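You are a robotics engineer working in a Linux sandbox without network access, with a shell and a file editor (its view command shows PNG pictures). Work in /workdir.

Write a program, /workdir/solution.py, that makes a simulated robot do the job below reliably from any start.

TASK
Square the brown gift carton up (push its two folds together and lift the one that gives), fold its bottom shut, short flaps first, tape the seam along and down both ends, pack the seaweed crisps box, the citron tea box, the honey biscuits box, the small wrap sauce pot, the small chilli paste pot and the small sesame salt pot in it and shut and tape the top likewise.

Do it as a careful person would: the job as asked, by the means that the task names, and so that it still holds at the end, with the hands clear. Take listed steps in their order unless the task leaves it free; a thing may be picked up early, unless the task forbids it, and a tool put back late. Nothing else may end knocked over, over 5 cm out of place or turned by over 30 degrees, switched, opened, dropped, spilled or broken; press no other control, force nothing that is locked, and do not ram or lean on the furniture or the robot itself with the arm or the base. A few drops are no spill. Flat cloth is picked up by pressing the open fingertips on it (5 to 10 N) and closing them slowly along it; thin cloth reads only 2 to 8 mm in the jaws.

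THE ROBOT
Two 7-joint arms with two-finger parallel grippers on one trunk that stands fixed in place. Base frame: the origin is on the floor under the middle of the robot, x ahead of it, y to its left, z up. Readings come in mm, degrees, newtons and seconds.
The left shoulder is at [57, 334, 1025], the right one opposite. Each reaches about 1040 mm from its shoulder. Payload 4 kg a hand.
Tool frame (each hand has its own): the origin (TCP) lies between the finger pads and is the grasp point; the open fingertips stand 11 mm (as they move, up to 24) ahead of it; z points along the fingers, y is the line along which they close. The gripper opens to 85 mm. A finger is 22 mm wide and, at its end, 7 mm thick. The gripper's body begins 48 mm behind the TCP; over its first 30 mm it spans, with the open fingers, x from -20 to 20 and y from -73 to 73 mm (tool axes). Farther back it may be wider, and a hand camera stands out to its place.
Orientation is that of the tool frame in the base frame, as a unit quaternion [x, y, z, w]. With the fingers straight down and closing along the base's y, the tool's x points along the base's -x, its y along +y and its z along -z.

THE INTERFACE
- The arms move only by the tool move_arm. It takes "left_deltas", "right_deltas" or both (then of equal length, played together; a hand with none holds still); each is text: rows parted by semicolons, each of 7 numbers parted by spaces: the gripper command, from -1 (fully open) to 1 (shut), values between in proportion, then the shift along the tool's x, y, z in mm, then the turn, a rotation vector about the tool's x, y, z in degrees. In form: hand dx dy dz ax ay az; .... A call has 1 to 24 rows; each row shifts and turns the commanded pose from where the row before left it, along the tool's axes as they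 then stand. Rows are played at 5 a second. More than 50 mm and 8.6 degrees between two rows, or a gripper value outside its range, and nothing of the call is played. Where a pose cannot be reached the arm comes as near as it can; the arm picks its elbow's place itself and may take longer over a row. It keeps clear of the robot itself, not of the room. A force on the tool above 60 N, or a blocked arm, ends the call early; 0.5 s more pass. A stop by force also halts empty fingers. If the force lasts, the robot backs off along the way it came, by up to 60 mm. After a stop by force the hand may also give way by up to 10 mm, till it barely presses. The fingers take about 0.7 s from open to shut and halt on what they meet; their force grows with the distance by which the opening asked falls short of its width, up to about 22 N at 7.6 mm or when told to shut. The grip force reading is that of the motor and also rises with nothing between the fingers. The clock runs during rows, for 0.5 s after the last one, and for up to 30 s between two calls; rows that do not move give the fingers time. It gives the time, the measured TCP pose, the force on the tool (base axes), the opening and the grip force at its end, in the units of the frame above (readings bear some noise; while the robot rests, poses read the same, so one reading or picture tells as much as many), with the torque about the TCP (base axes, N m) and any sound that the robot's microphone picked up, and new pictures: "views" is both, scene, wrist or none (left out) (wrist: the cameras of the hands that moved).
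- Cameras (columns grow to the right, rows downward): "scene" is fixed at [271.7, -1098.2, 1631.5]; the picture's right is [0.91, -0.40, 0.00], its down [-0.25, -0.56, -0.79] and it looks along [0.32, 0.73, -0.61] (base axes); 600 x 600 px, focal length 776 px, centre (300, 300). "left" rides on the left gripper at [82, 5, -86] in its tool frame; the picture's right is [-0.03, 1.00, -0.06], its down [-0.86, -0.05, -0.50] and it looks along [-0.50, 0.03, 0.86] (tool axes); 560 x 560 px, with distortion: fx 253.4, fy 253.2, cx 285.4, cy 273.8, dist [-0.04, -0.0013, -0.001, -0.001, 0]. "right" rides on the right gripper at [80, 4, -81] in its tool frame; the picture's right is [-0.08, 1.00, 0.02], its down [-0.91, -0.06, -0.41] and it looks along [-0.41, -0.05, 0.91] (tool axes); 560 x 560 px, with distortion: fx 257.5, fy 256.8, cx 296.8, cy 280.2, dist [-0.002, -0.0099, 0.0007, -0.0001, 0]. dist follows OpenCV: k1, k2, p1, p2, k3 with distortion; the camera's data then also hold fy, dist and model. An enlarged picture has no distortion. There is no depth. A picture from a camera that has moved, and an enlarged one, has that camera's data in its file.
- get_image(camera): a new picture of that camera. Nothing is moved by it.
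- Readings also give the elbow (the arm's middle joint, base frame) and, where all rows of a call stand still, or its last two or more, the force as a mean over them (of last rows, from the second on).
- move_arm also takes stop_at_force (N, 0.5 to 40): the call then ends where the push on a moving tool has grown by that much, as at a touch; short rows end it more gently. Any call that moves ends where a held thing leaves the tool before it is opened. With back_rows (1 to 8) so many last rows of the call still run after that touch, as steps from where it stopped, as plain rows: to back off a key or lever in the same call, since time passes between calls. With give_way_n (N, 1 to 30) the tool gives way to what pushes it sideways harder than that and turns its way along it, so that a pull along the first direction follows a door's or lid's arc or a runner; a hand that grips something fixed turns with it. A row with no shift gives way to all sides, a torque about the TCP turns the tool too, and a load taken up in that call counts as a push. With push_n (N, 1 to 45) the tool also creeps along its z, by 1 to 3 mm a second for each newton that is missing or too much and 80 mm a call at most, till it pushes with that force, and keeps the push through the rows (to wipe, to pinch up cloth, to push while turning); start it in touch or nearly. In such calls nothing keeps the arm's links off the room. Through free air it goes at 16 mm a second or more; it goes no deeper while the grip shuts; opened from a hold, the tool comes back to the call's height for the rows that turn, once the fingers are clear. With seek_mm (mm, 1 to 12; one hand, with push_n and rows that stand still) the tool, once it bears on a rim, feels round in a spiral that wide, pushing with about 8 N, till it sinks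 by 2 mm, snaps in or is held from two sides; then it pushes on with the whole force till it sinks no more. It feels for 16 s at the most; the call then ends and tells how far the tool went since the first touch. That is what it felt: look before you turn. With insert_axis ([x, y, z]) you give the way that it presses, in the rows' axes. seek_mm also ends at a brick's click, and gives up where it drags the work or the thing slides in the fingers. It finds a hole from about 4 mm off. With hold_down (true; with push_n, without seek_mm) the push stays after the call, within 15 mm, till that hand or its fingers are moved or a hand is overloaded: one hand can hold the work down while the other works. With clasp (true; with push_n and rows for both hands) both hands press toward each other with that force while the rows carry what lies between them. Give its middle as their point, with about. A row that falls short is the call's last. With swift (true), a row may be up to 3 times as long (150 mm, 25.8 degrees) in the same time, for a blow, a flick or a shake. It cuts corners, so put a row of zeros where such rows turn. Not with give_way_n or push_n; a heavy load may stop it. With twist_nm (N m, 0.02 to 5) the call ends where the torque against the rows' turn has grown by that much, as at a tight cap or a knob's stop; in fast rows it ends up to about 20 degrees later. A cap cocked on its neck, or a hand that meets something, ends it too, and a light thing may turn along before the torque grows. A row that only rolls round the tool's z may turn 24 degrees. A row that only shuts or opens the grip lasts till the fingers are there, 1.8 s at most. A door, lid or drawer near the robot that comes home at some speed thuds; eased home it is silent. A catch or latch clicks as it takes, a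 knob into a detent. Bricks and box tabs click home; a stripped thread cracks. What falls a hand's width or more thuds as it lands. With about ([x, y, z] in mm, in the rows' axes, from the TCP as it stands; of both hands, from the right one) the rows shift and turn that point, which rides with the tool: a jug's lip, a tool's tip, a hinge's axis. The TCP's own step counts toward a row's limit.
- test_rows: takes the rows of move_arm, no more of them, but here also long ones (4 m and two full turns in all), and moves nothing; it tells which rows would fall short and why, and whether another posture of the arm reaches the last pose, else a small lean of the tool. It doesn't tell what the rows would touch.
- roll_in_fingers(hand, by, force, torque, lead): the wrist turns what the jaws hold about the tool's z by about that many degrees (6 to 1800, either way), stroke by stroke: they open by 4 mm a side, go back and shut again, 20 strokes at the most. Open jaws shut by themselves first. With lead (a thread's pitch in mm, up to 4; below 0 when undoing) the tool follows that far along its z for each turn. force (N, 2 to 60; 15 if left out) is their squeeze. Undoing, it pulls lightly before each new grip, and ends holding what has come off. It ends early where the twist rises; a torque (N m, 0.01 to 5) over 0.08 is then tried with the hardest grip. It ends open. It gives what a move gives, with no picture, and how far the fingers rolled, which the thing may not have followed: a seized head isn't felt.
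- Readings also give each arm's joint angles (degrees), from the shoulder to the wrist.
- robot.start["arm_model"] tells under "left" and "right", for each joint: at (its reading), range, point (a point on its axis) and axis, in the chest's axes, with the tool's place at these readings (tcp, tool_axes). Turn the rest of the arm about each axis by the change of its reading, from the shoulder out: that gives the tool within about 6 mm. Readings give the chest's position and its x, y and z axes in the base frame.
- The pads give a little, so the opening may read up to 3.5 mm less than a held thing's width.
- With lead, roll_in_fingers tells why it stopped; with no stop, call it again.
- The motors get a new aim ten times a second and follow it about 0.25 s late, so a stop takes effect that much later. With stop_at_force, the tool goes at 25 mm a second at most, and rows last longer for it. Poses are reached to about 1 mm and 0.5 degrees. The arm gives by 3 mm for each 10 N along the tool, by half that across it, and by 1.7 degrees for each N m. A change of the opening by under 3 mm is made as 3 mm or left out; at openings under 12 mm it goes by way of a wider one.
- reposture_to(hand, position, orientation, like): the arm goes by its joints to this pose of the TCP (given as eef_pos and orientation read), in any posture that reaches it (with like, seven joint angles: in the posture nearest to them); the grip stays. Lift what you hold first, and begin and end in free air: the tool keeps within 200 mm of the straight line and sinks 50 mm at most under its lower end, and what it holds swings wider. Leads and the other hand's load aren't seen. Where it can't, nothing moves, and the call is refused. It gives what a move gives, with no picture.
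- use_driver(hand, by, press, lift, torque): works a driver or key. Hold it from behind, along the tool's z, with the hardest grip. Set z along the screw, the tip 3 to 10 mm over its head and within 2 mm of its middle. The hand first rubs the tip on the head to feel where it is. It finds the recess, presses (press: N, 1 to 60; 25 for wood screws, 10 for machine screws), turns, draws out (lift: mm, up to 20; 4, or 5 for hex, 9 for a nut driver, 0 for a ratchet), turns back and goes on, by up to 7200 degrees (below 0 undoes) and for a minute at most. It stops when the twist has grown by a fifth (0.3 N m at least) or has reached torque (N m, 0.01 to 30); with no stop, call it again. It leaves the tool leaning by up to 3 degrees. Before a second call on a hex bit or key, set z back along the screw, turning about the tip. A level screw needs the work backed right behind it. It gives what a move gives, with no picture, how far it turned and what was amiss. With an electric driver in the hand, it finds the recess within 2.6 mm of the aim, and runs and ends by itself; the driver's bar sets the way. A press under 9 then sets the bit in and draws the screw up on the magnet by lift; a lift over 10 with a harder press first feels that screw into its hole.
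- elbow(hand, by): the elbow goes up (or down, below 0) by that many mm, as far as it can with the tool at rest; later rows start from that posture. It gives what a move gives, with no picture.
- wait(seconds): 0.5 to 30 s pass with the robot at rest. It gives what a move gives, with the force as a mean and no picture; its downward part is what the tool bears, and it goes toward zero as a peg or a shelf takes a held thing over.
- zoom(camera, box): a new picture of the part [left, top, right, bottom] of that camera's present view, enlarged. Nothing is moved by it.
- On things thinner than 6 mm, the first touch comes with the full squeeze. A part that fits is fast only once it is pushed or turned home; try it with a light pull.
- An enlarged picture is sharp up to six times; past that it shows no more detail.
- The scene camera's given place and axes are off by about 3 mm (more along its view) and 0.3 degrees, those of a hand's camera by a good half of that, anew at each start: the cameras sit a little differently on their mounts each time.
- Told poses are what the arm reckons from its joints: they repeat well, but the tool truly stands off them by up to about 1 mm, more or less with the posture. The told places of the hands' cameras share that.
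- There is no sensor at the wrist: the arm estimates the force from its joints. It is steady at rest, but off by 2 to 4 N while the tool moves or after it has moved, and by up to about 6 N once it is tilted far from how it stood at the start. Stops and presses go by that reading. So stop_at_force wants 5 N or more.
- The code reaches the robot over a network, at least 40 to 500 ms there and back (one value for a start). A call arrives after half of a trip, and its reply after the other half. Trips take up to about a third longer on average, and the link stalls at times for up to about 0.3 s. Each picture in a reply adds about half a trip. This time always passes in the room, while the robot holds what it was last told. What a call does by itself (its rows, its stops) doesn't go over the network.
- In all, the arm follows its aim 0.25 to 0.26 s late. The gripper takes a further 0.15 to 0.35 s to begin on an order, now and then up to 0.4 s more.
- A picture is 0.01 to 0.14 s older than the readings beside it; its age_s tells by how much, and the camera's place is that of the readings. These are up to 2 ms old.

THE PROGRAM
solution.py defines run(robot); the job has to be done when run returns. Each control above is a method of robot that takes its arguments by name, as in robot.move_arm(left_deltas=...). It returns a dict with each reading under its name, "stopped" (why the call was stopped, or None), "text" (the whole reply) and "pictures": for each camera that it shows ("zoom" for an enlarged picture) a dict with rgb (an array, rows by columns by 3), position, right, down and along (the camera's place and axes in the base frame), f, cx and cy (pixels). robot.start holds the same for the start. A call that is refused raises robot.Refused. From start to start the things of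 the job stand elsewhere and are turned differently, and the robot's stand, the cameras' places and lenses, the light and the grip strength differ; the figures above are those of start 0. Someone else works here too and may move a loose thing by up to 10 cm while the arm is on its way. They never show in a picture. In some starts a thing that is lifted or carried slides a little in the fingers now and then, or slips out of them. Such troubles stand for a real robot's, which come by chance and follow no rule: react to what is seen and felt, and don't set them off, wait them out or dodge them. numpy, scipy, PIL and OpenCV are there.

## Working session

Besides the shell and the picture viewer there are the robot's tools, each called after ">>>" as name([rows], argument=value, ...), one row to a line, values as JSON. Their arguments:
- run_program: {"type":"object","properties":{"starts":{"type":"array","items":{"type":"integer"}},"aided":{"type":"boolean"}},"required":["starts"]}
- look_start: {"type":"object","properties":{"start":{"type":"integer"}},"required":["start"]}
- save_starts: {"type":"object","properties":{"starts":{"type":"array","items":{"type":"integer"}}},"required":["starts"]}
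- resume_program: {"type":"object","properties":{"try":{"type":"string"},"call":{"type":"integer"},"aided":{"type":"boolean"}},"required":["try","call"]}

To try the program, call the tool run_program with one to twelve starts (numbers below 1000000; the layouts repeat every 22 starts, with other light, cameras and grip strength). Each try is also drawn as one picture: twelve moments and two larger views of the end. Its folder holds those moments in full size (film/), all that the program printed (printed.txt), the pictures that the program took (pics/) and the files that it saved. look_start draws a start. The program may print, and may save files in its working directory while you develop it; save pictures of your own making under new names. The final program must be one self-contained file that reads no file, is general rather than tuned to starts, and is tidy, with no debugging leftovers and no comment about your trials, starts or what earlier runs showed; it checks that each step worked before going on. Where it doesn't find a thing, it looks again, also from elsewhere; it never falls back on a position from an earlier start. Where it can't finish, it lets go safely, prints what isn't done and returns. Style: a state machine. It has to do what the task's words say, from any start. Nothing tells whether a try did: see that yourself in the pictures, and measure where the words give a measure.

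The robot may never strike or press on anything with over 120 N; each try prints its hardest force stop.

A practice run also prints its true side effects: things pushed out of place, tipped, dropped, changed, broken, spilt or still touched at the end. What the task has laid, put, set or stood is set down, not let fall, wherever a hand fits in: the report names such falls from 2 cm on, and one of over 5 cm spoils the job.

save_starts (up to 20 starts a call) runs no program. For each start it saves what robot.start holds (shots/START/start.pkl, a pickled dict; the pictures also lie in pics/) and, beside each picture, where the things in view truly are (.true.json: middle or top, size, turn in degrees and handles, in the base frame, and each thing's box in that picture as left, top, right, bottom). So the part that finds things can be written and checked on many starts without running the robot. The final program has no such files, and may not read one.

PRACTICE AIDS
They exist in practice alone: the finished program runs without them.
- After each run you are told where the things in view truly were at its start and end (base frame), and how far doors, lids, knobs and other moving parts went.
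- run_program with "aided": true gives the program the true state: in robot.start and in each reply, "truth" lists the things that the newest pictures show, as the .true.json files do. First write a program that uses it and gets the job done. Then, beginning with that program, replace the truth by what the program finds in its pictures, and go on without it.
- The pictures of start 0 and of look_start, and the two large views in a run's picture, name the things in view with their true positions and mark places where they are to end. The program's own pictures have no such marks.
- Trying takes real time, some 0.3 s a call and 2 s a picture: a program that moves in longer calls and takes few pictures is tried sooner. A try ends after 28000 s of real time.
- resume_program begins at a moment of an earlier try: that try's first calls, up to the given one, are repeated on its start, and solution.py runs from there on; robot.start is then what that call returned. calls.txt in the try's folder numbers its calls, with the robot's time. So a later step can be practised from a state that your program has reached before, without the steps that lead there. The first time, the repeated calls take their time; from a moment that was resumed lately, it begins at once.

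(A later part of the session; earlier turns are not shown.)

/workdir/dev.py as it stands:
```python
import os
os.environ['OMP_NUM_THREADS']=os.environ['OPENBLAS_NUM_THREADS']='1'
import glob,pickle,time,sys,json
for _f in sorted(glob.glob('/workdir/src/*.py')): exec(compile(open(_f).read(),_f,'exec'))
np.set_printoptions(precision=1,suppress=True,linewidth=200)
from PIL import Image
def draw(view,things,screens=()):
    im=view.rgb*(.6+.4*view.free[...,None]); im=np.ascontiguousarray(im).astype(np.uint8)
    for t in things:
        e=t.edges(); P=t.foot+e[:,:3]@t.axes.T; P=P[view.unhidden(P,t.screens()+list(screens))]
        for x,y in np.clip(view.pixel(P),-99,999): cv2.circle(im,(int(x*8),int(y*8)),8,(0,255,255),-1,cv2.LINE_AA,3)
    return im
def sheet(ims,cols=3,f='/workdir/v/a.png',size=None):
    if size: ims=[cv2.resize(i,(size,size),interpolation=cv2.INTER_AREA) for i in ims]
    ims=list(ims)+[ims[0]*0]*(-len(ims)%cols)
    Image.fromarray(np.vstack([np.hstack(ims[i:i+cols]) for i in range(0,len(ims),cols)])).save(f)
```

```bash
cd /workdir && wc -l src/*.py && cat src/f_job.py
```

```text
  140 src/a_base.py
  364 src/b_robot.py
  177 src/c_sight.py
  272 src/d_things.py
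  176 src/e_bench.py
  647 src/f_job.py
 1776 total
# ---------------------------------------------------------------- the job

FOLD_CONTACT = {'left': (9, 3.7), 'right': (20, 9.3)}
FOLD_LEANS, FOLD_GAP = (20, 32, 44), 7
TAPE_WAY = ((175, 30, -56), (120, -38, -56), (120, 15, -30), (100, 12, 5), (-95, 12, 5), (-125, 15, 45),
            (-120, -38, 80), (-125, -50, 30), (-190, 60, 30))
CANTS = 0, -10, 10


def fold_pose(flat, hand, lean, gap=0):
    """Shut fingers with one corner at the crease of a fold; pushed flat, the fold would only jam."""
    out, away = SIDE[hand] * flat.axes[:, 0], flat.axes[:, 1]
    slope, height = FOLD_CONTACT[hand]
    axes = frame((-UP * cosd(slope) - out * sind(slope)) * cosd(lean) + away * sind(lean), out * cosd(slope) - UP * sind(slope))
    corner = axes @ (-11, -7 * np.sign(axes[2, 1]), fingertip(0))
    return flat.at(SIDE[hand] * (185 + gap), 0, height) - corner, axes


def swung(flat, corner):
    """How far the right fold has swung from where it lay when the carton is opened to this angle."""
    proud = CARD * min(1, corner / 60)
    return flat.axes @ (160 * cosd(corner) + proud * sind(corner) - 160, 0, 160 * sind(corner) - proud * cosd(corner) - 5.6)


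class Job(Bench):
    """The states of the work. Each gives the name of the next one."""

    def __init__(self, robot):
        super().__init__(robot)
        self.grip = self.cant = self.gun_home = self.way_back = None
        self.surveys = self.taped = 0

    # ---- looking

    def survey(self):
        rig, views, aside = self.rig, [], 50 * (0, 1, -1)[self.surveys % 3]
        self.surveys += 1
        unknown = [block((900, 0, 440), (1100, 3000, 880)), block((1100, 0, 900), (660, 3000, 300))]
        for hand, across in (('right', -560), ('right', -290), ('left', 200), ('left', -20)):
            axes = leaning(unit(self.homeward(hand, np.array([560, across, 0])) - X), 27)
            pose = np.array([570, across + aside, 1150]) - axes @ EYE, axes
            rig.approach(hand, [pose, pose], unknown)
            views.append(rig.view(hand))
        flat = FlatCarton((650, -280, 740), -95)
        flat.seek(views, (150, 320), 45, rise=True)
        _, y, z = flat.foot
        self.table, self.sign = Table((490, y, z), 0), Sign((880, y, z), -90)
        self.tray, self.gun, self.carton = Tray((680, y + 380, z), 0), Gun((700, y - 280, z), 0), flat
        for thing, reach, swing in ((self.table, (110, 0), 20), (self.sign, (130, 220), 45), (self.tray, 170, 90), (self.gun, 170, 70)):
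            thing.seek(views, reach, swing)
        for thing in self.things():
            if thing.score < thing.SURE:
                raise Trouble('the %s is not to be found' % thing.NAME)
        self.table.ends = [(thing.foot - self.table.foot) @ self.table.axes[:, 1] + more for thing, more in ((self.gun, -170), (self.tray, 400))]
        self.find_all_goods([])
        return 'make_room'

    def inspect(self):
        """See how the carton stands, and go on with what is due."""
        if isinstance(self.carton, Carton):
            self.carton.let_go()
        carton = self.carton = self.locate(self.guesses + [self.carton])
        self.guesses = []
        if isinstance(carton, FlatCarton):
            return 'make_room'
        if carton.lying:
            return 'square_up' if carton.angle['corner'] < 79 and not self.taped else 'roll_over'
        if carton.sealed:
            return 'check_tape' if self.taped == carton.floored else 'roll_over'
        if carton.floored and self.packed < 6:
            return 'count_goods'
        if carton.angle['near'] > 20:
            return 'press_flaps' if carton.angle['far'] > 25 else 'fold_long_flaps'
        return 'fold_short_flaps'

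    # ---- squaring up

    def make_room(self):
        """Slide the flat carton to where both hands can get at its folds."""
        rig, flat = self.rig, self.carton
        places = places_round(flat, 80, 10, flat.yaw + steps(-30, 30, 5))
        change = places - np.append(flat.foot, flat.yaw)
        solids, rim = self.solids(flat, self.table), outline(flat.shape()[0], 25)[::2, :4] * (1, 1, 0, 0) + (0, 0, 12, 0)
        merit = -norm(change * (0.04, 0.04, 0, 0.1)) - 6 * change.any(1) - 0.5 * np.maximum(np.abs(places[:, 3] + 88) - 14, 0)
        merit += np.minimum(self.inward(at_places([(-185, 0, 0, 0), (15, -48, 0, 0), (185, 0, 0, 0)], places)).min(1) - 85, 0)
        for share in (0.5, 1):
            merit += 3 * np.minimum(gap_to_solids(at_places(rim, places - (1 - share) * change), solids) - 8, 0)
        for hand in HANDS:
            merits = []
            for lean in FOLD_LEANS:
                pose = fold_pose(FlatCarton((0, 0, 0), 0), hand, lean, FOLD_GAP)
                gap = gap_to_solids(at_places(carried(hand_balls(0), *pose), places), solids)
                merits.append(2 * np.minimum(gap - 9, 0) - 0.4 * self.strain(hand, [backed(pose, 310)[0]], places))
            merit += np.max(merits, 0)
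        change = change[merit.argmax()]
        if merit.max() < -25 and not self.gun_home:
            return 'draw_gun_aside'
        if not change.any():
            return 'open_up'

        def way(tilt, swing):
            axes = leaning(self.homeward('right', flat.foot, swing), tilt)
            ends = [touching(flat.at(0, 0, 12) + share * change[:3], turn(UP, share * change[3]) @ axes, -UP, 85) for share in (0, 1)]
            return [shifted(ends[0], 130 * UP), *ends, shifted(ends[1], 60 * UP)]

        choice = self.plan('right', way, ((15, 30), (0, 30, -30)), solids, width=85)
        self.reach('right', way(*choice), 85)
        self.confirm(flat, 'right')
        _, start, end, off = way(*choice)
        self.guesses = [moved(flat, flat.foot + change[:3], flat.yaw + change[3])]
        rig.go('right', shifted(start, 6 * UP))
        rig.bear('right', -UP, 4)
        rig.go('right', shifted(end, rig.aim['right'][0] - start[0]), step=6, twist=2, rest=2)
        rig.go('right', off, step=10)
        return 'inspect'

    def draw_gun_aside(self):
        """Slide the tape gun a little away from the carton; it goes back to its place after the taping."""
        rig, carton, grip = self.rig, self.carton, Gun.grip(25)
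        self.grasp_gun(grip)
        home = self.gun
        aside = moved(home, home.foot + 35 * carton.axes[:, 0], home.yaw + np.clip(carton.yaw + 90 - home.yaw, -20, 20))
        above, down = aside.way_down(grip, self.cant)
        rig.go('right', down, step=4, twist=2)
        self.release('right', 50)
        self.gun, self.gun_home = aside, home
        rig.go('right', above, step=15)
        return 'inspect'

    def drift(self):
        """How far the carton is best moved along while it opens, to have room and reach for squaring it."""
        flat, drifts = self.carton, steps(-90, 50, 10)
        places = np.array([(*flat.at(drift, 0, 0), flat.yaw) for drift in drifts])
        overhang = [(-185 - out, y, 0.87 * out, CARD) for out in (15, 30, 45, 60) for y in steps(-126, 126, 30)]
        fingers = carried(hand_balls(0), *fold_pose(FlatCarton((0, 0, 0), 0), 'left', FOLD_LEANS[1], FOLD_GAP))
        halo = at_places(np.vstack([overhang, fingers, (205, -15, 70, 30), (-275, -50, 35, 5)]), places)
        merit = 2 * np.minimum(gap_to_solids(halo, self.solids(flat, self.table)) - 20, 0) - 0.01 * np.abs(drifts)
        merit += np.minimum(self.inward(at_places([(15, -116, 0, 0)], places))[:, 0] - 18, 0)
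        return drifts[np.argmax(merit - 0.2 * self.strain('left', [(-70, -375, 190)], places))] * flat.axes[:, 0]

    def open_up(self):
        """Push the two folds together, and lift the right one as it gives."""
        rig, flat, drift = self.rig, self.carton, self.drift()

        def way(hand, lean):
            poses = [shifted(fold_pose(flat, hand, lean, FOLD_GAP), height * UP) for height in (90, 14)]
            for corner in (2, 4, 6, 8, 11, 14, 18, 22, *range(27, 73, 5)):
                squeeze = np.interp(corner, (2, 8, 22, 40), (21, 21, 9, 4))
                offset = np.interp(corner, (22, 72), (0, 1)) * drift + (hand == 'right') * swung(flat, corner)
                poses.append(shifted(fold_pose(flat, hand, lean, -squeeze), offset))
            return poses

        leans, solids = {}, self.solids(flat, self.table)
        for hand in HANDS[::-1]:
            leans[hand] = self.plan(hand, way, ((hand,), FOLD_LEANS), solids, wanted=8)[1]
            self.reach(hand, way(hand, leans[hand]), 0, alone=hand == 'right')
        self.confirm(flat, *HANDS, rise=True)
        paths, errors = {hand: way(hand, leans[hand]) for hand in HANDS}, {}
        rig.move({hand: paths[hand][1:2] for hand in HANDS}, step=15)
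        for hand, (slope, height) in FOLD_CONTACT.items():
            sunk = paths[hand][1][0][2] - rig.touch(hand, -35 * UP)[0][2]
            errors[hand] = 14 + height - 22 * sind(slope) - sunk
            paths[hand] = [shifted(pose, errors[hand] * UP) for pose in paths[hand]]
            rig.go(hand, shifted(paths[hand][1], -13.5 * UP))
        if abs(errors['left'] - errors['right']) > 4.5:
            raise Trouble('a hand came down on something else than the table')
        error = flat.foot[2] + np.mean(list(errors.values())) - self.table.foot[2]
        flat.foot[2] = self.table.foot[2]
        for thing in self.things():
            thing.foot = thing.foot + error * UP
        self.guesses = [Carton(flat.at(80 * cosd(corner) - 80, 0, 0) + drift, flat.yaw, corner) for corner in (24, 14, 34)]
        rig.move({hand: paths[hand][2:10] for hand in HANDS}, step=3)
        rig.move({hand: paths[hand][10:] for hand in HANDS}, step=8, rest=10)
        back = [shifted(paths['right'][-1], swung(flat, corner) - swung(flat, 72)) for corner in range(67, 26, -5)]
        rig.go('right', *back, shifted(back[-1], 12 * flat.axes[:, 0]), shifted(back[-1], 12 * flat.axes[:, 0] + 90 * UP), step=12)
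        rig.shift('left', -11 * flat.axes[:, 0])
        rig.shift('left', 110 * UP)
        return 'inspect'

    def square_up(self):
        """The creases spring back by half, so pin the carton by its lowest flap and bend them far past square."""
        rig, carton = self.rig, self.carton
        first = carton.angle['corner']

        def pin(tilt, swing, roll):
            toward = heading(carton.yaw - 90 + swing)
            pose = touching(carton.at(40 - 80 * cosd(carton.angle['corner']), -116, CARD), leaning(toward, tilt, roll), -UP)
            return [shifted(pose, 90 * toward + 60 * UP), shifted(pose, 35 * toward + 14 * UP), shifted(pose, 8 * UP), pose]

        def pushed(lean, corner):
            flat = FlatCarton(carton.at(80 - 80 * cosd(carton.angle['corner']), 0, 0), carton.yaw)
            down = -flat.axes @ (cosd(max(corner, 70)), 0, sind(max(corner, 70)))
            return shifted(fold_pose(flat, 'right', lean), swung(flat, corner) + 14 * down)

        def push(lean):
            start = shifted(pushed(lean, first), 18 * carton.axes[:, 0])
            return [shifted(start, 90 * UP), start] + [pushed(lean, corner) for corner in steps(first + 5, 138, 6)]

        lean, = self.plan('right', push, (FOLD_LEANS,), self.solids(carton))
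        self.reach('right', push(lean), 0, others=rig.swept('left', pin(52, -25, 270)))
        others = rig.swept('right', push(lean), rig.posture('right'))
        choice = self.plan('left', pin, ((52, 58, 46), (-10, -25, 5, -40), (270, 90)), self.solids(carton, self.table), others=others)
        self.reach('left', pin(*choice), 0, alone=False, others=others)
        self.confirm(carton, *HANDS)
        rig.go('left', *pin(*choice)[1:3], step=15)
        rig.bear('left', -UP, 6)
        self.guesses = [Carton(carton.at(80 * (cosd(corner) - cosd(first)), 0, 0), carton.yaw, corner) for corner in (86, 74, 62, 50)]
        swing_back = [pushed(lean, corner) for corner in steps(135, 66, 6)]
        rig.go('right', *push(lean)[1:], step=16, rest=5)
        rig.go('right', *swing_back, *swing_back[::-1], pushed(lean, 139), step=16, rest=10)
        rig.go('right', *swing_back, shifted(swing_back[-1], 80 * UP), step=16)
        rig.go('left', *pin(*choice)[2::-1], step=15)
        return 'inspect'

    # ---- turning the carton

    def work_site(self):
        """A place near the carton with room all round, which both arms reach well."""
        places = places_round(self.carton, 130, 10, steps(-90, -70, 5))
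        hands = [(172 * s, y, 62, 36) for s in (-1, 1) for y in (-50, 0, 40)] + [(195 * s, -50, 25, 8) for s in (-1, 1)]
        body = [(x, y, z, 10) for x in steps(-108, 108, 54) for y, z in ((-126, 10), (0, 10), (126, 10), (160, 130))]
        solids = self.solids(self.carton, self.table, self.gun) + (self.gun_home or self.gun).solids()
        merit = 1.5 * np.minimum(gap_to_solids(at_places(hands + body, places), solids) - 18, 0)
        merit += 2 * np.minimum(self.inward(at_places([(-108, -84, 0, 0), (108, -84, 0, 0)], places)).min(1) - 35, 0)
        merit -= 0.4 * self.strain('left', [(-390, 17, 230), (-300, 0, 420), (-100, -200, 430)], places)
        merit -= 0.4 * self.strain('right', [(370, 30, 300), (-400, -280, 220), (-80, 0, 520), (0, -280, 410)], places)
        merit -= norm((places - np.append(self.carton.foot, self.carton.yaw)) * (0.02, 0.02, 0, 0.05))
        return places[merit.argmax()]

    def roll_over(self):
        """Clasp the carton between the hands and give it a quarter turn, the side toward the robot going up."""
        rig, before, site = self.rig, self.carton, self.work_site()
        corner = before.angle['corner'] if before.lying else 180 - before.angle['corner']
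        after = Carton(site[:3], site[3], corner, not before.lying, self.taped > 0)

        def clasp(hand, rise, stance, lean, rolled, lift, gap):
            share, (cone, facing) = rolled / 90, stance
            middle = before.foot + share * (after.foot - before.foot)
            middle[2] += before.height() * cosd(rolled) + after.height() * sind(rolled) + lift
            body = turn(UP, before.yaw + share * (after.yaw - before.yaw)) @ turn(X, -rolled)
            toward = turn(X, -lean) @ -Y
            tool = frame(-SIDE[hand] * X * cosd(cone) - toward * sind(cone), facing * toward)
            return middle + body @ ((SIDE[hand] * (108.5 + gap), 0, rise) - tool @ (11 * facing, 0, fingertip(30))), body @ tool

        def way(*choice):
            stages = [(0, 70, 45), (0, 0, 14), (0, 0, -8), *[(rolled, 22, -8) for rolled in range(0, 91, 10)],
                      (90, 0, -8), (90, 0, 12), (90, 70, 35)]
            return [clasp(*choice, *stage) for stage in stages]

        plans = []
        for rise in (0, 16):
            ranges = (rise,), ((35, 1), (42, 1), (48, 1), (48, -1), (55, -1)), (15, 5, 25, -5)
            plans.append([rig.best(hand, way, ((hand,), *ranges), self.solids(before), 30) for hand in HANDS])
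            if min(merit for _, merit in plans[-1]) > -12:
< truncated lines 263-350 >
...80)
        hook = self.plan('right', hooking, ranges, self.solids(carton) + carton.sides('near'), others=rig.balls('left'))
        self.reach('right', hooking(*hook), 0, alone=False)
        rig.go('right', *hooking(*hook)[1:], hooking(40, *hook[1:])[-1], step=9)
        rig.bear('right', -UP, 8)
        rig.jaws(left=14)
        rig.go('left', *pinching(*pinch)[-2:], step=12)
        carton.angle.update(near=30, far=90)
        ranges = ('near',), (-62,), (42, 50, 34, 58), (180, 0)
        comb = self.plan('left', self.combing, ranges, self.solids(carton), width=85, others=rig.balls('right'))
        self.reach('left', self.combing(*comb), 85, alone=False)
        rig.go('left', *self.combing(*comb)[1:], step=9)
        rig.bear('left', -UP, 10)
        carton.angle['near'] = 90
        self.expect('left', self.combing(*comb)[-1], 'the long flaps do not lie flat')
        rig.go('right', backed(rig.aim['right'], 70))
        return 'take_gun'

    def press_flaps(self):
        """Long flaps that were shut before are pressed down together, from above."""
        rig, carton = self.rig, self.carton

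        def way(tilt, roll):
            pose = self.combing('near', -62, tilt, roll)[-1]
            return [shifted(pose, 120 * UP), pose]

        choice = self.plan('left', way, ((42, 50, 34, 58), (180, 0)), self.solids(carton), width=85)
        self.reach('left', way(*choice), 85)
        rig.go('left', way(*choice)[1], step=8)
        for depth in (10,) if carton.sealed else (18, 12):
            rig.bear('left', -UP, depth)
        carton.angle.update(near=90, far=90)
        self.expect('left', way(*choice)[1], 'the long flaps do not lie flat')
        return 'take_gun'

    # ---- taping

    def gun_pose(self, along, height, lean, grip):
        """The hand's pose that puts the roller's middle over the seam; lean swings the handle to the left."""
        position, axes = grip
        gun = self.carton.axes @ np.column_stack([(sind(lean), 0, -cosd(lean)), (cosd(lean), 0, sind(lean)), -Y])
        return self.carton.top(along, 0, height) + gun @ (position - Gun.ROLLER), gun @ axes

    def grasp_gun(self, grip):
        choice = self.plan('right', self.gun.way_down, ((grip,), CANTS), self.solids(self.gun, self.table), width=50, fussy=6)
        self.reach('right', self.gun.way_down(*choice), 50, alone=False)
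        self.confirm(self.gun, 'right')
        self.rig.creep('right', self.gun.way_down(*choice)[1])
        self.take('right', self.gun, 22)
        self.grip, self.cant = choice

    def take_gun(self):
        rig = self.rig

        def taping(tilt):
            return [self.gun_pose(*stage, Gun.grip(tilt)) for stage in TAPE_WAY]

        def merit(tilt):
            solids = self.solids(self.gun, self.table)
            picking = rig.best('right', self.gun.way_down, ((Gun.grip(tilt),), CANTS), solids, 50, fussy=6)[1]
            return picking + sum(rig.best('right', taping, ((tilt + droop,),), solids, 22)[1] for droop in (0, 9)) - abs(tilt - 22)

        self.grasp_gun(Gun.grip(max((22, 17, 12, 27), key=merit)))
        rig.shift('right', 110 * UP, step=10)
        return 'tape'

    def tape(self):
        """Up the right wall, along the seam and down the left wall; the left hand steadies the carton."""
        rig, carton = self.rig, self.carton
        right, wall, top = carton.axes[:, 0], 108.5 + Gun.ROLLER_RADIUS, Gun.ROLLER_RADIUS
        self.reach('right', [self.gun_pose(*stage, self.grip) for stage in TAPE_WAY], alone=False, others=NO_BALLS)
        grip = Gun.seen_grip(rig.view('right', masked=False), rig.pose('right'), self.grip)
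        roller = grip[1].T @ (Gun.ROLLER - grip[0])

        def lead(*stages, **options):
            rig.go('right', *[self.gun_pose(*stage, grip) for stage in stages], **options)

        def roll(push, depth, stroke):
            rig.bear('right', push, depth - np.clip(rig.lag('right', roller) @ push, -2.5, 2.5), roller)
            rig.shift('right', stroke, step=4)

        lead((wall + 25, -38, -56))
        lead((wall + 5, -38, -56), step=5)
        roll(-right, 7.5, 31 * UP)
        position, axes = rig.pose('right')
        carton.foot = carton.foot + ((position + axes @ roller - carton.top(wall - 2)) @ right) * right
        lead((wall + 6, -7, -56), (wall + 3, top + 6, -30), (99, top + 8, 5), (99, top + 5, 5), step=8, twist=5)
        roll(-UP, 7, -119 * right)
        self.guesses = [deepcopy(carton)]
        self.guesses[0].sealed = True
        rig.shift('left', 60 * UP - 20 * right, step=10)
        self.park('left')
        rig.bear('right', -UP, 6, roller)
        rig.shift('right', -75 * right, step=4)
        lead((-95, top + 8, 5), (-wall - 6, top + 8, 45), (-wall - 8, -7, 80), step=8, twist=5)

        def steady(along, across, tilt, swing, roll):
            pose = touching(carton.top(along, across), leaning(self.homeward('left', carton.foot, swing), tilt, roll), -UP, 30)
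            return [shifted(pose, 70 * UP), shifted(pose, 3 * UP)]

        ranges = (-15, -45, -70, 20), (0, -20, -35, -50), (35, 45, 27), (0, -20, 20, -40), (0, 180)
        if rig.best('left', steady, ranges, self.solids(carton), 30, 20, rig.balls('right'))[1] < WORST_MERIT:
            rig.call('elbow', hand='right', by=60)
        choice = self.plan('left', steady, ranges, self.solids(carton), width=30, wanted=20, others=rig.balls('right'))
        self.reach('left', steady(*choice), 30, alone=False)
        rig.go('left', steady(*choice)[1], step=10)
        rig.bear('left', -UP, 13)
        roll(right, 7.5, -31 * UP)
        lead((-wall - 3, -38, 80), step=4)
        rig.go('left', steady(*choice)[0], step=10)
        self.park('left')
        lead((-wall - 3, -50, 55), (-wall - 3, -50, 30), (-wall - 60, -40, 30), step=6, twist=3)
        lead(TAPE_WAY[-1])
        return 'stow_gun'

    def stow_gun(self):
        rig, home = self.rig, self.gun_home or self.gun
        above, down = home.way_down(self.grip, self.cant)
        self.reach('right', [above, down], alone=False)
        rig.go('right', shifted(down, 6 * UP), step=6)
        rig.touch('right', -25 * UP)
        self.release('right', 50)
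        self.gun, self.gun_home = home, None
        rig.go('right', above, step=15)
        return 'inspect'

    def check_tape(self):
        carton, views = self.carton, []
        for hand in HANDS[::-1]:
            swing = carton.yaw - 90 + 65 * SIDE[hand] - yaw_of(self.homeward(hand, carton.foot))
            views.append(self.gaze(hand, carton.top(), 150, swing, (48, 56, 42)))
        if min(carton.tape_contrast(views)) < 0.15:
            print('The tape does not cover the seam and both ends; taping again.')
            return 'press_flaps'
        self.taped += 1
        return 'finish' if carton.floored else 'roll_over'

    # ---- packing

    def handling(self, hand, good, width, azimuths, tilt, lift, but):
        """The best way down to the good with this grip, as a function, and its merit."""
        def way(azimuth):
            pose = good.at(0, 0, 31), good.axes @ leaning(heading(azimuth), tilt)
            return [shifted(pose, lift * UP), pose]

        solids = self.solids(but, self.table)
        choice, merit = self.rig.best(hand, way, (azimuths,), solids, width + 11, wanted=7, fussy=0)
        return lambda: way(*choice), merit

    def transfer_plan(self, hand, good, start, end, lift):
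        """Merit, width, way to the start and way to the end of the best grip for moving the good."""
        plans = [(-np.inf,)]
        for (rank, tilt), (width, azimuths) in product(enumerate((10, -12, 18, 0, 30, -20, 40)), good.GRIPS):
            if max(plan[0] for plan in plans) < -5 - rank:
                put, merit = self.handling(hand, end, width, azimuths, tilt, lift, good)
                if merit > WORST_MERIT:
                    fetch, more = self.handling(hand, start, width, azimuths, tilt, 80, good)
                    plans.append((merit + more - rank, width, fetch, put))
        return max(plans, key=lambda plan: plan[0])

    def relay_spots(self, good):
        """Free places on the table between the two arms, the most promising first."""
        places = places_round(self.carton, 330, 15, (0,))
        gap = gap_to_solids(at_places([(0, 0, 20, 45), (0, 0, 125, 80)], places), self.solids(self.table, good))
        merit = np.minimum(gap - 25, 0) + 2 * np.minimum(self.inward(places) - 60, 0)
        for hand, easy in (('left', 760), ('right', 660)):
            merit -= 0.3 * np.maximum(norm(places[:, :2] - self.rig.arm[hand].shoulder[:2]) - easy, 0)
        for _ in range(4):
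            foot = places[merit.argmax(), :3]
            merit[norm(places[:, :3] - foot) < 40] = -np.inf
            for swing in (0, -35, 35, 90) if good.SWING else (0,):
                yield moved(good, foot, yaw_of(self.homeward('right', foot)) + 90 + swing)

    def is_packed(self, view):
        """Whether the view shows a good at the next free place in the carton."""
        slot = self.carton.slot(self.packed)
        foot = slot.foot
        return slot.seek([view], 12, min(slot.SWING, 10), screens=self.screens(slot)) > 0.25 and norm(slot.foot - foot) < 22

    def count_goods(self):
        """Find the goods that are still out; one that was on its way may have got into the carton after all."""
        if self.way_back and self.is_packed(self.gaze('right', self.carton.slot(self.packed).middle(), 90, slants=(5, 12, 20))):
            self.packed += 1
        self.find_all_goods([good.foot for good in self.goods if norm(good.foot - self.tray.foot) > 130])
        return 'pack' if self.goods else 'inspect'

    def pack(self):
        """Put the next good in; what neither hand can bring alone is first passed on over the table."""
        slot = self.carton.slot(self.packed)
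        kind, lift = type(slot), 197 + self.carton.foot[2] - slot.foot[2]
        goods = sorted((good for good in self.goods if isinstance(good, kind)), key=lambda good: good.foot[1])

        def plans():
            for good in goods:
                for hand in HANDS[::-1]:
                    yield *self.transfer_plan(hand, good, good, slot, lift), hand, good, slot
                for spot in self.relay_spots(good):
                    onward = self.transfer_plan('right', good, spot, slot, lift)[0]
                    if onward > WORST_MERIT:
                        merit, *rest = self.transfer_plan('left', good, good, spot, 80)
                        yield min(merit, onward - 3), *rest, 'left', good, spot

        best = (-np.inf,)
        for tried, plan in enumerate(plans()):
            best = max(best, plan, key=lambda plan: plan[0])
            if best[0] > -14 - 2 * tried:
                break
        if best[0] < WORST_MERIT:
            raise Trouble('the hands have no room or reach for the next %s' % kind.NAME)
        _, width, fetch, put, hand, good, end = best
        self.pick_up(hand, good, width, fetch)
        self.reach(hand, put())
        if end is slot:
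            self.confirm(self.carton, hand)
            slot.foot = self.carton.slot(self.packed).foot
        self.set_down(hand, put())
        if end is not slot:
            good.foot, good.yaw = end.foot, end.yaw
        elif self.is_packed(self.rig.view(hand, slot.middle(), 90)):
            self.goods.remove(good)
            self.packed += 1
        else:
            raise Trouble('the %s is not to be seen in the carton' % kind.NAME)
        return 'pack' if self.goods else 'inspect'

    def pick_up(self, hand, good, width, fetch):
        self.reach(hand, fetch(), min(85, width + 13))
        self.confirm(good, hand)
        self.rig.creep(hand, fetch()[1])
        self.take(hand, good, width)
        self.way_back = fetch()
        self.rig.go(hand, fetch()[0], step=15)

    def set_down(self, hand, way):
        """Lower the good till it stands; on the last stretch it may slide in the fingers."""
        rig = self.rig
        rig.go(hand, shifted(way[1], 45 * UP), step=15)
        rig.creep(hand, shifted(way[1], 14 * UP))
        rig.load[hand] = NO_BALLS
        rig.go(hand, shifted(way[1], -2 * UP), step=3, stop_at_force=7)
        self.release(hand, rig.width(hand) + 8)
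        rig.go(hand, way[0], step=15)

    # ---- ending and recovering

    def finish(self):
        for hand in HANDS:
            self.park(hand)

    def put_down(self):
        """Set down whatever is still held, and note where anything was lost."""
        rig = self.rig
        for hand, thing in list(self.held.items()):
            if not len(rig.load[hand]):
                self.gun_home = self.gun_home or (deepcopy(thing) if thing is self.gun else None)
                thing.foot = np.append(rig.pose(hand)[0][:2], thing.foot[2])
                self.release(hand, min(85, rig.opening[hand] + 10))
            elif thing is self.gun:
                self.park('left')
                self.withdraw(hand)
                self.stow_gun()
            else:
                self.withdraw(hand)
                self.reach(hand, self.way_back)
                self.set_down(hand, self.way_back)

    def recover(self, state):
        """Get the hands free and clear after a Trouble; gives the state from which to try again."""
        rig = self.rig
        if state == 'survey':
            return state
        if state == 'fold_long_flaps' and rig.opening['left'] < 1:
            rig.jaws(left=14)
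        if state != 'take_gun':
            self.withdraw('left')
        self.put_down()
        self.withdraw('right')
        if state in ('draw_gun_aside', 'take_gun', 'tape', 'stow_gun'):
            self.gun = self.locate([self.gun], ('right',))
        return state if state == 'take_gun' else 'inspect'

    def undone(self):
        squared = isinstance(self.carton, Carton) and self.carton.angle['corner'] >= 79
        parts = {'squaring the carton up': squared, 'shutting and taping its bottom': self.taped > 0,
                 'packing %d of the six goods' % (6 - self.packed): self.packed == 6,
                 'shutting and taping its top': self.taped > 1}
        return [part for part, done in parts.items() if not done]


def run(robot):
    job, state, failed, visits = Job(robot), 'survey', False, Counter()
    while state:
        stage = state, job.taped, job.packed
        visits[stage] += 1
        if visits[stage] > (20 if state == 'inspect' else 10):
            break
        try:
            state, failed = job.recover(state) if failed else getattr(job, state)(), False
        except (Trouble, robot.Refused) as trouble:
            print('Trouble in %s: %s' % (state, trouble))
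            failed = True
    if state:
        for step in (job.put_down, lambda: job.withdraw('left'), lambda: job.withdraw('right')):
            with suppress(Trouble, robot.Refused):
                step()
    print('Not done: %s.' % '; '.join(job.undone()) if job.undone() else 'The carton is packed, shut and taped.')
```

```bash
cd /workdir && cat harness.py ed.py br.sh lg.sh
```

```text
# dev harness: logging, overlays, checkpoints
from dev import *
import dev,traceback
T0=time.time(); N=[0]; TRUTH={}; FRESH=[]; SPENT=Counter()
def log(*a): print(re.sub(r'(?<=\[) +| +(?=\])|(?<=\S ) +','',' '.join(map(str,a))),file=open('log.txt','a'))
_call=Rig.call
def call(s,name,**k):
    t=time.time()
    try: r=_call(s,name,**k)
    except s.robot.Refused as e: log('   REFUSED',name,k.get('hand'),str(e)[:200]); N[0]-=1; raise
    finally: N[0]+=1; SPENT[name]+=time.time()-t
    line=[f'{x.name}:{x.lineno}' for x in traceback.extract_stack() if 'f_job' in x.filename or 'solution' in x.filename][-1:]
    heard=[l for l in r['text'].split('\n') if l.startswith('heard')]
    hs=[h for h in HANDS if h+'_deltas' in k or k.get('hand')==h]
    print(N[0],name[:4],*line,*[f"{h[0]} p{s.pose(h)[0]} lag{s.lag(h) if name=='move_arm' else ''} F{s.force(h)} w{s.width(h):.1f}/{s.reading[h+'_gripper_force']} q{np.degrees(s.posture(h)).round().astype(int)}" for h in hs],*heard,r.get('stopped') or '',file=open('moves.txt','a'))
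    if heard: log('  ',N[0],*line,*heard)
    if r.get('truth') and name=='zoom':
        FRESH[:]=[t['name'].replace('brown gift ','') for t in r['truth']]; TRUTH.update(zip(FRESH,r['truth']))
    return r
Rig.call=call
_vi=View.__init__
def vi(s,p,b): _vi(s,p,b); s.raw=(p,b); s.n=N[0]
View.__init__=vi
def angles(): return ' '.join(''.join(w[0] for w in k.split()[1:3])+'=%g'%TRUTH[k]['now'] for k in sorted(FRESH,key=lambda k:k.split()[:0:-1]) if abs(TRUTH[k].get('now',0))>1.5 and 'back wall' not in k)
def error(t):
    if not FRESH: return ''
    if isinstance(t,Carton):
        for a,b in(('carton left wall','carton right wall'),('carton','carton back wall')):
            if a in FRESH and b in FRESH: return 'err %s '%(t.middle()-(np.array(TRUTH[a]['centre'])+TRUTH[b]['centre'])/2)+angles()
        return angles()
    if isinstance(t,FlatCarton) and 'carton' in FRESH: C=TRUTH['carton']; return 'err %s'%(t.foot-C['centre']-80*heading(C['yaw'])+2*UP)
    C=[TRUTH[k] for k in FRESH if k.endswith(t.NAME) and 'goal' not in k]
    if C: C=min(C,key=lambda c:norm(t.foot-c['centre'])); return 'err %s %.0f'%(t.foot-[*C['centre'][:2],C['foot_top_z'][0]],(t.yaw-C['yaw']+90)%180-90)
    return ''
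VIEWS=[]; _view=Rig.view
def view(s,*a,**k): VIEWS.append(_view(s,*a,**k)); return VIEWS[-1]
Rig.view=view
def keep(tag,things,before=None):
    if VIEWS:
        sheet([draw(v,things) for v in VIEWS],len(VIEWS),'o_%03d_%s.jpg'%(N[0],tag))
        pickle.dump(([v.raw for v in VIEWS],things,before,{k:TRUTH[k] for k in FRESH}),open('v_%03d_%s.pkl'%(N[0],tag),'wb'))
    VIEWS.clear()
def say(tag,t): log('  ',N[0],tag,t.NAME,t.foot,'%.1f'%t.yaw,'s=%.2f'%t.score,*['%s=%.0f'%(k[0],v) for k,v in t.angle.items() if abs(v)>1.5],error(t))
LAST=[None]; _seek=Thing.seek
def seek(s,*a,**k): LAST[0]=s; return _seek(s,*a,**k)
Thing.seek=seek
def wrap(name):
    f=getattr(Bench,name)
    def g(s,t,*a,**k):
        VIEWS.clear(); before=deepcopy(t); r=None
        try: r=f(s,t,*a,**k); return r
        finally: o=r if isinstance(r,Thing) else LAST[0]; say(name,o); keep(name,[o],before)
    setattr(Bench,name,g)
wrap('locate'); wrap('confirm')
_ip=Job.is_packed
def ip(s,v):
    r=_ip(s,v); say('packed %s'%r,LAST[0]); VIEWS[:]=[v]; keep('packed',[LAST[0]]); return r
Job.is_packed=ip
def restore(robot,folder,n):
    job,state=pickle.load(open(f'/workdir/runs/{folder}/ck_{n:03d}.pkl','rb')); job.rig.robot=robot; N[0]=n; return job,state
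def checkpoint(job,state):
    robot,job.rig.robot=job.rig.robot,None; pickle.dump((job,state),open('ck_%03d.pkl'%N[0],'wb')); job.rig.robot=robot
    log(N[0],state.upper(),'t=%.0f real=%.0f'%(job.rig.reading['time'],time.time()-T0))
def steps_of(robot,resume=None,count=99,state=None,fix=None,troubles=3,until=None):
    job,st=restore(robot,*resume) if resume else (Job(robot),'survey'); state=state or st
    if fix: fix(job)
    failed=state.startswith('!'); state=state.strip('!'); visits=Counter()
    while state and count and state!=until:
        checkpoint(job,'!'*failed+state); count-=1; was=state; visits[state,job.taped,job.packed]+=1
        if visits[state,job.taped,job.packed]>(14 if state=='inspect' else 7): break
        try: state,failed=job.recover(state) if failed else getattr(job,state)(),False
        except Exception as e:
            log('FAILED',N[0],repr(e)[:150],*[f'{x.name}:{x.lineno}' for x in traceback.extract_tb(e.__traceback__)][1:]); failed=True; troubles-=1
            if not troubles or not isinstance(e,(Trouble,robot.Refused)): break
        finally:
            if was=='survey':
                log('  survey',*['%s %.2f'%(t.NAME[-3:],t.score)+(' '+error(t) if error(t) and max(map(abs,map(float,re.findall(r'-?[\d.]+',error(t))[:3])))>3 else '') for t in job.things()])
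            keep(was,job.things())
    checkpoint(job,'!'*failed+(state or 'end'))
    return job
def probe(job,tag='',cams=('scene',),save=False):
    rig=job.rig; seen={}
    for c in cams:
        r=rig.call('get_image',camera=c); seen.update({t['name'].replace('brown gift ',''):t for t in r['truth']})
        if save: Image.fromarray(r['pictures'][c]['rgb']).save('p_%03d_%s.jpg'%(N[0],c))
    FRESH[:]=list(seen); TRUTH.update(seen); C=job.carton; A=C.axes
    at=''
    for k in('carton','carton back wall'):
        if k in seen: at+=' %s'%((np.array(seen[k]['centre'])-C.foot)@A)+(' y%.0f'%(seen[k]['yaw']-C.yaw) if k=='carton' else '')
    log('  P',N[0],tag,angles(),at,*[f"{h[0]} lag{rig.lag(h)@A} F{rig.force(h)@A}" for h in HANDS])
def stepwise(job,cams=('scene',),every=3):
    """every listed pose becomes a call of its own, followed by a probe"""
    mv=Rig.move
    def move(s,paths,**k):
        n=len(list(paths.values())[0])
        for i in range(0,n,every):
            r=mv(s,{h:list(p)[i:i+every] for h,p in paths.items()},**k)
            if max(norm(s.lag(h)) for h in HANDS)>1.6: probe(job,[x.lineno for x in traceback.extract_stack() if 'f_job' in x.filename][-1],cams)
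        return r
    Rig.move=move
def gunshot(job,tag=''):
    rig=job.rig; v=rig.view('right'); VIEWS.pop(); p,A=rig.pose('right'); g,G=job.grip; R=A@G.T; o=p-R@g; t=TRUTH.get('red tape gun')
    c,h=[(np.array(x)-o)@R for x in (t['centre'],t['handles'][0])]
    pickle.dump((v.raw,(p,A),job.grip,c,h),open('g_%03d.pkl'%N[0],'wb'))
    log('  G',N[0],tag,c,h,'th%.1f'%np.degrees(np.arctan2(h[2]-c[2],c[0]-h[0])),rig.reading['right_gripper_force'])
_sg=Gun.seen_grip
def sg(v,pose,grip):
    try: return _sg(v,pose,grip)
    finally:
        t=TRUTH.get('red tape gun'); th=''; c=h=None
        if t: R=pose[1]@grip[1].T; c,h=[(np.array(x)-pose[0])@R+grip[0] for x in (t['centre'],t['handles'][0])]; th='true %s %.1f'%(c,np.degrees(np.arctan2(h[2]-c[2],c[0]-h[0])))
        pickle.dump((v.raw,pose,grip,c,h),open('g_%03d.pkl'%N[0],'wb')); log('  ',N[0],'grip',Gun.note[0],'s=%.2f'%Gun.note[1],th)
Gun.seen_grip=staticmethod(sg)
def sub(p,a,b,n=1):
    p='/workdir/'+({'a':'src/a_base.py','b':'src/b_robot.py','c':'src/c_sight.py','d':'src/d_things.py','e':'src/e_bench.py','f':'src/f_job.py'}.get(p,p)); s=open(p).read()
    assert s.count(a)==n,(s.count(a),a); open(p,'w').write(s.replace(a,b))
def cut(p,a,z,b):
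    """replace from a up to (not including) z"""
    p='/workdir/'+({'a':'src/a_base.py','b':'src/b_robot.py','c':'src/c_sight.py','d':'src/d_things.py','e':'src/e_bench.py','f':'src/f_job.py'}.get(p,p)); s=open(p).read()
    assert s.count(a)==1,(s.count(a),a); i=s.index(a); j=s.index(z,i+1) if z else len(s); open(p,'w').write(s[:i]+b+s[j:])
def sol(body):
    open('/workdir/solution.py','w').write("import sys; sys.path.insert(0,'/workdir')\nfrom harness import *\ndef run(robot):\n"+''.join('    '+l+'\n' for l in body.strip().split('\n')))
#!/bin/bash
# brief log of a run: states in one line, failures in full
for d in /workdir/runs/${1}*; do echo; echo "== $(basename $d)"; awk '/^[0-9]+ /{s=tolower($2); if(s!="inspect") printf "%s:%s ",$1,substr(s,1,7); t=$3" "$4} /^FAILED/{printf "\n  %s\n",substr($0,1,230)} / grip /{printf "(%s) ",$NF} /heard/&&!/rip|snap/{printf "[%s] ",$0} END{print t}' $d/log.txt; done
#!/bin/bash
# lg.sh [run number] [from call] [to call]
d=$(ls -d /workdir/runs/${1:-}* | tail -1)
if [ -z "$2" ]; then echo $d; [ -z "$1" ] && [ "$(cat /tmp/seen)" = "$d" ] && exit; echo $d > /tmp/seen; cut -c1-260 $d/log.txt; else awk -v a=$2 -v b=${3:-9999} '$1>=a && $1<=b' $d/moves.txt | grep -v ' zoom ' | sed -E 's/ +/ /g; s/\[ /[/g; s/ \]/]/g' | { [ -z "$Q" ] && sed -E 's/ q\[[^]]*\]//g' || cat; } | cut -c1-${W:-210}; fi
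```

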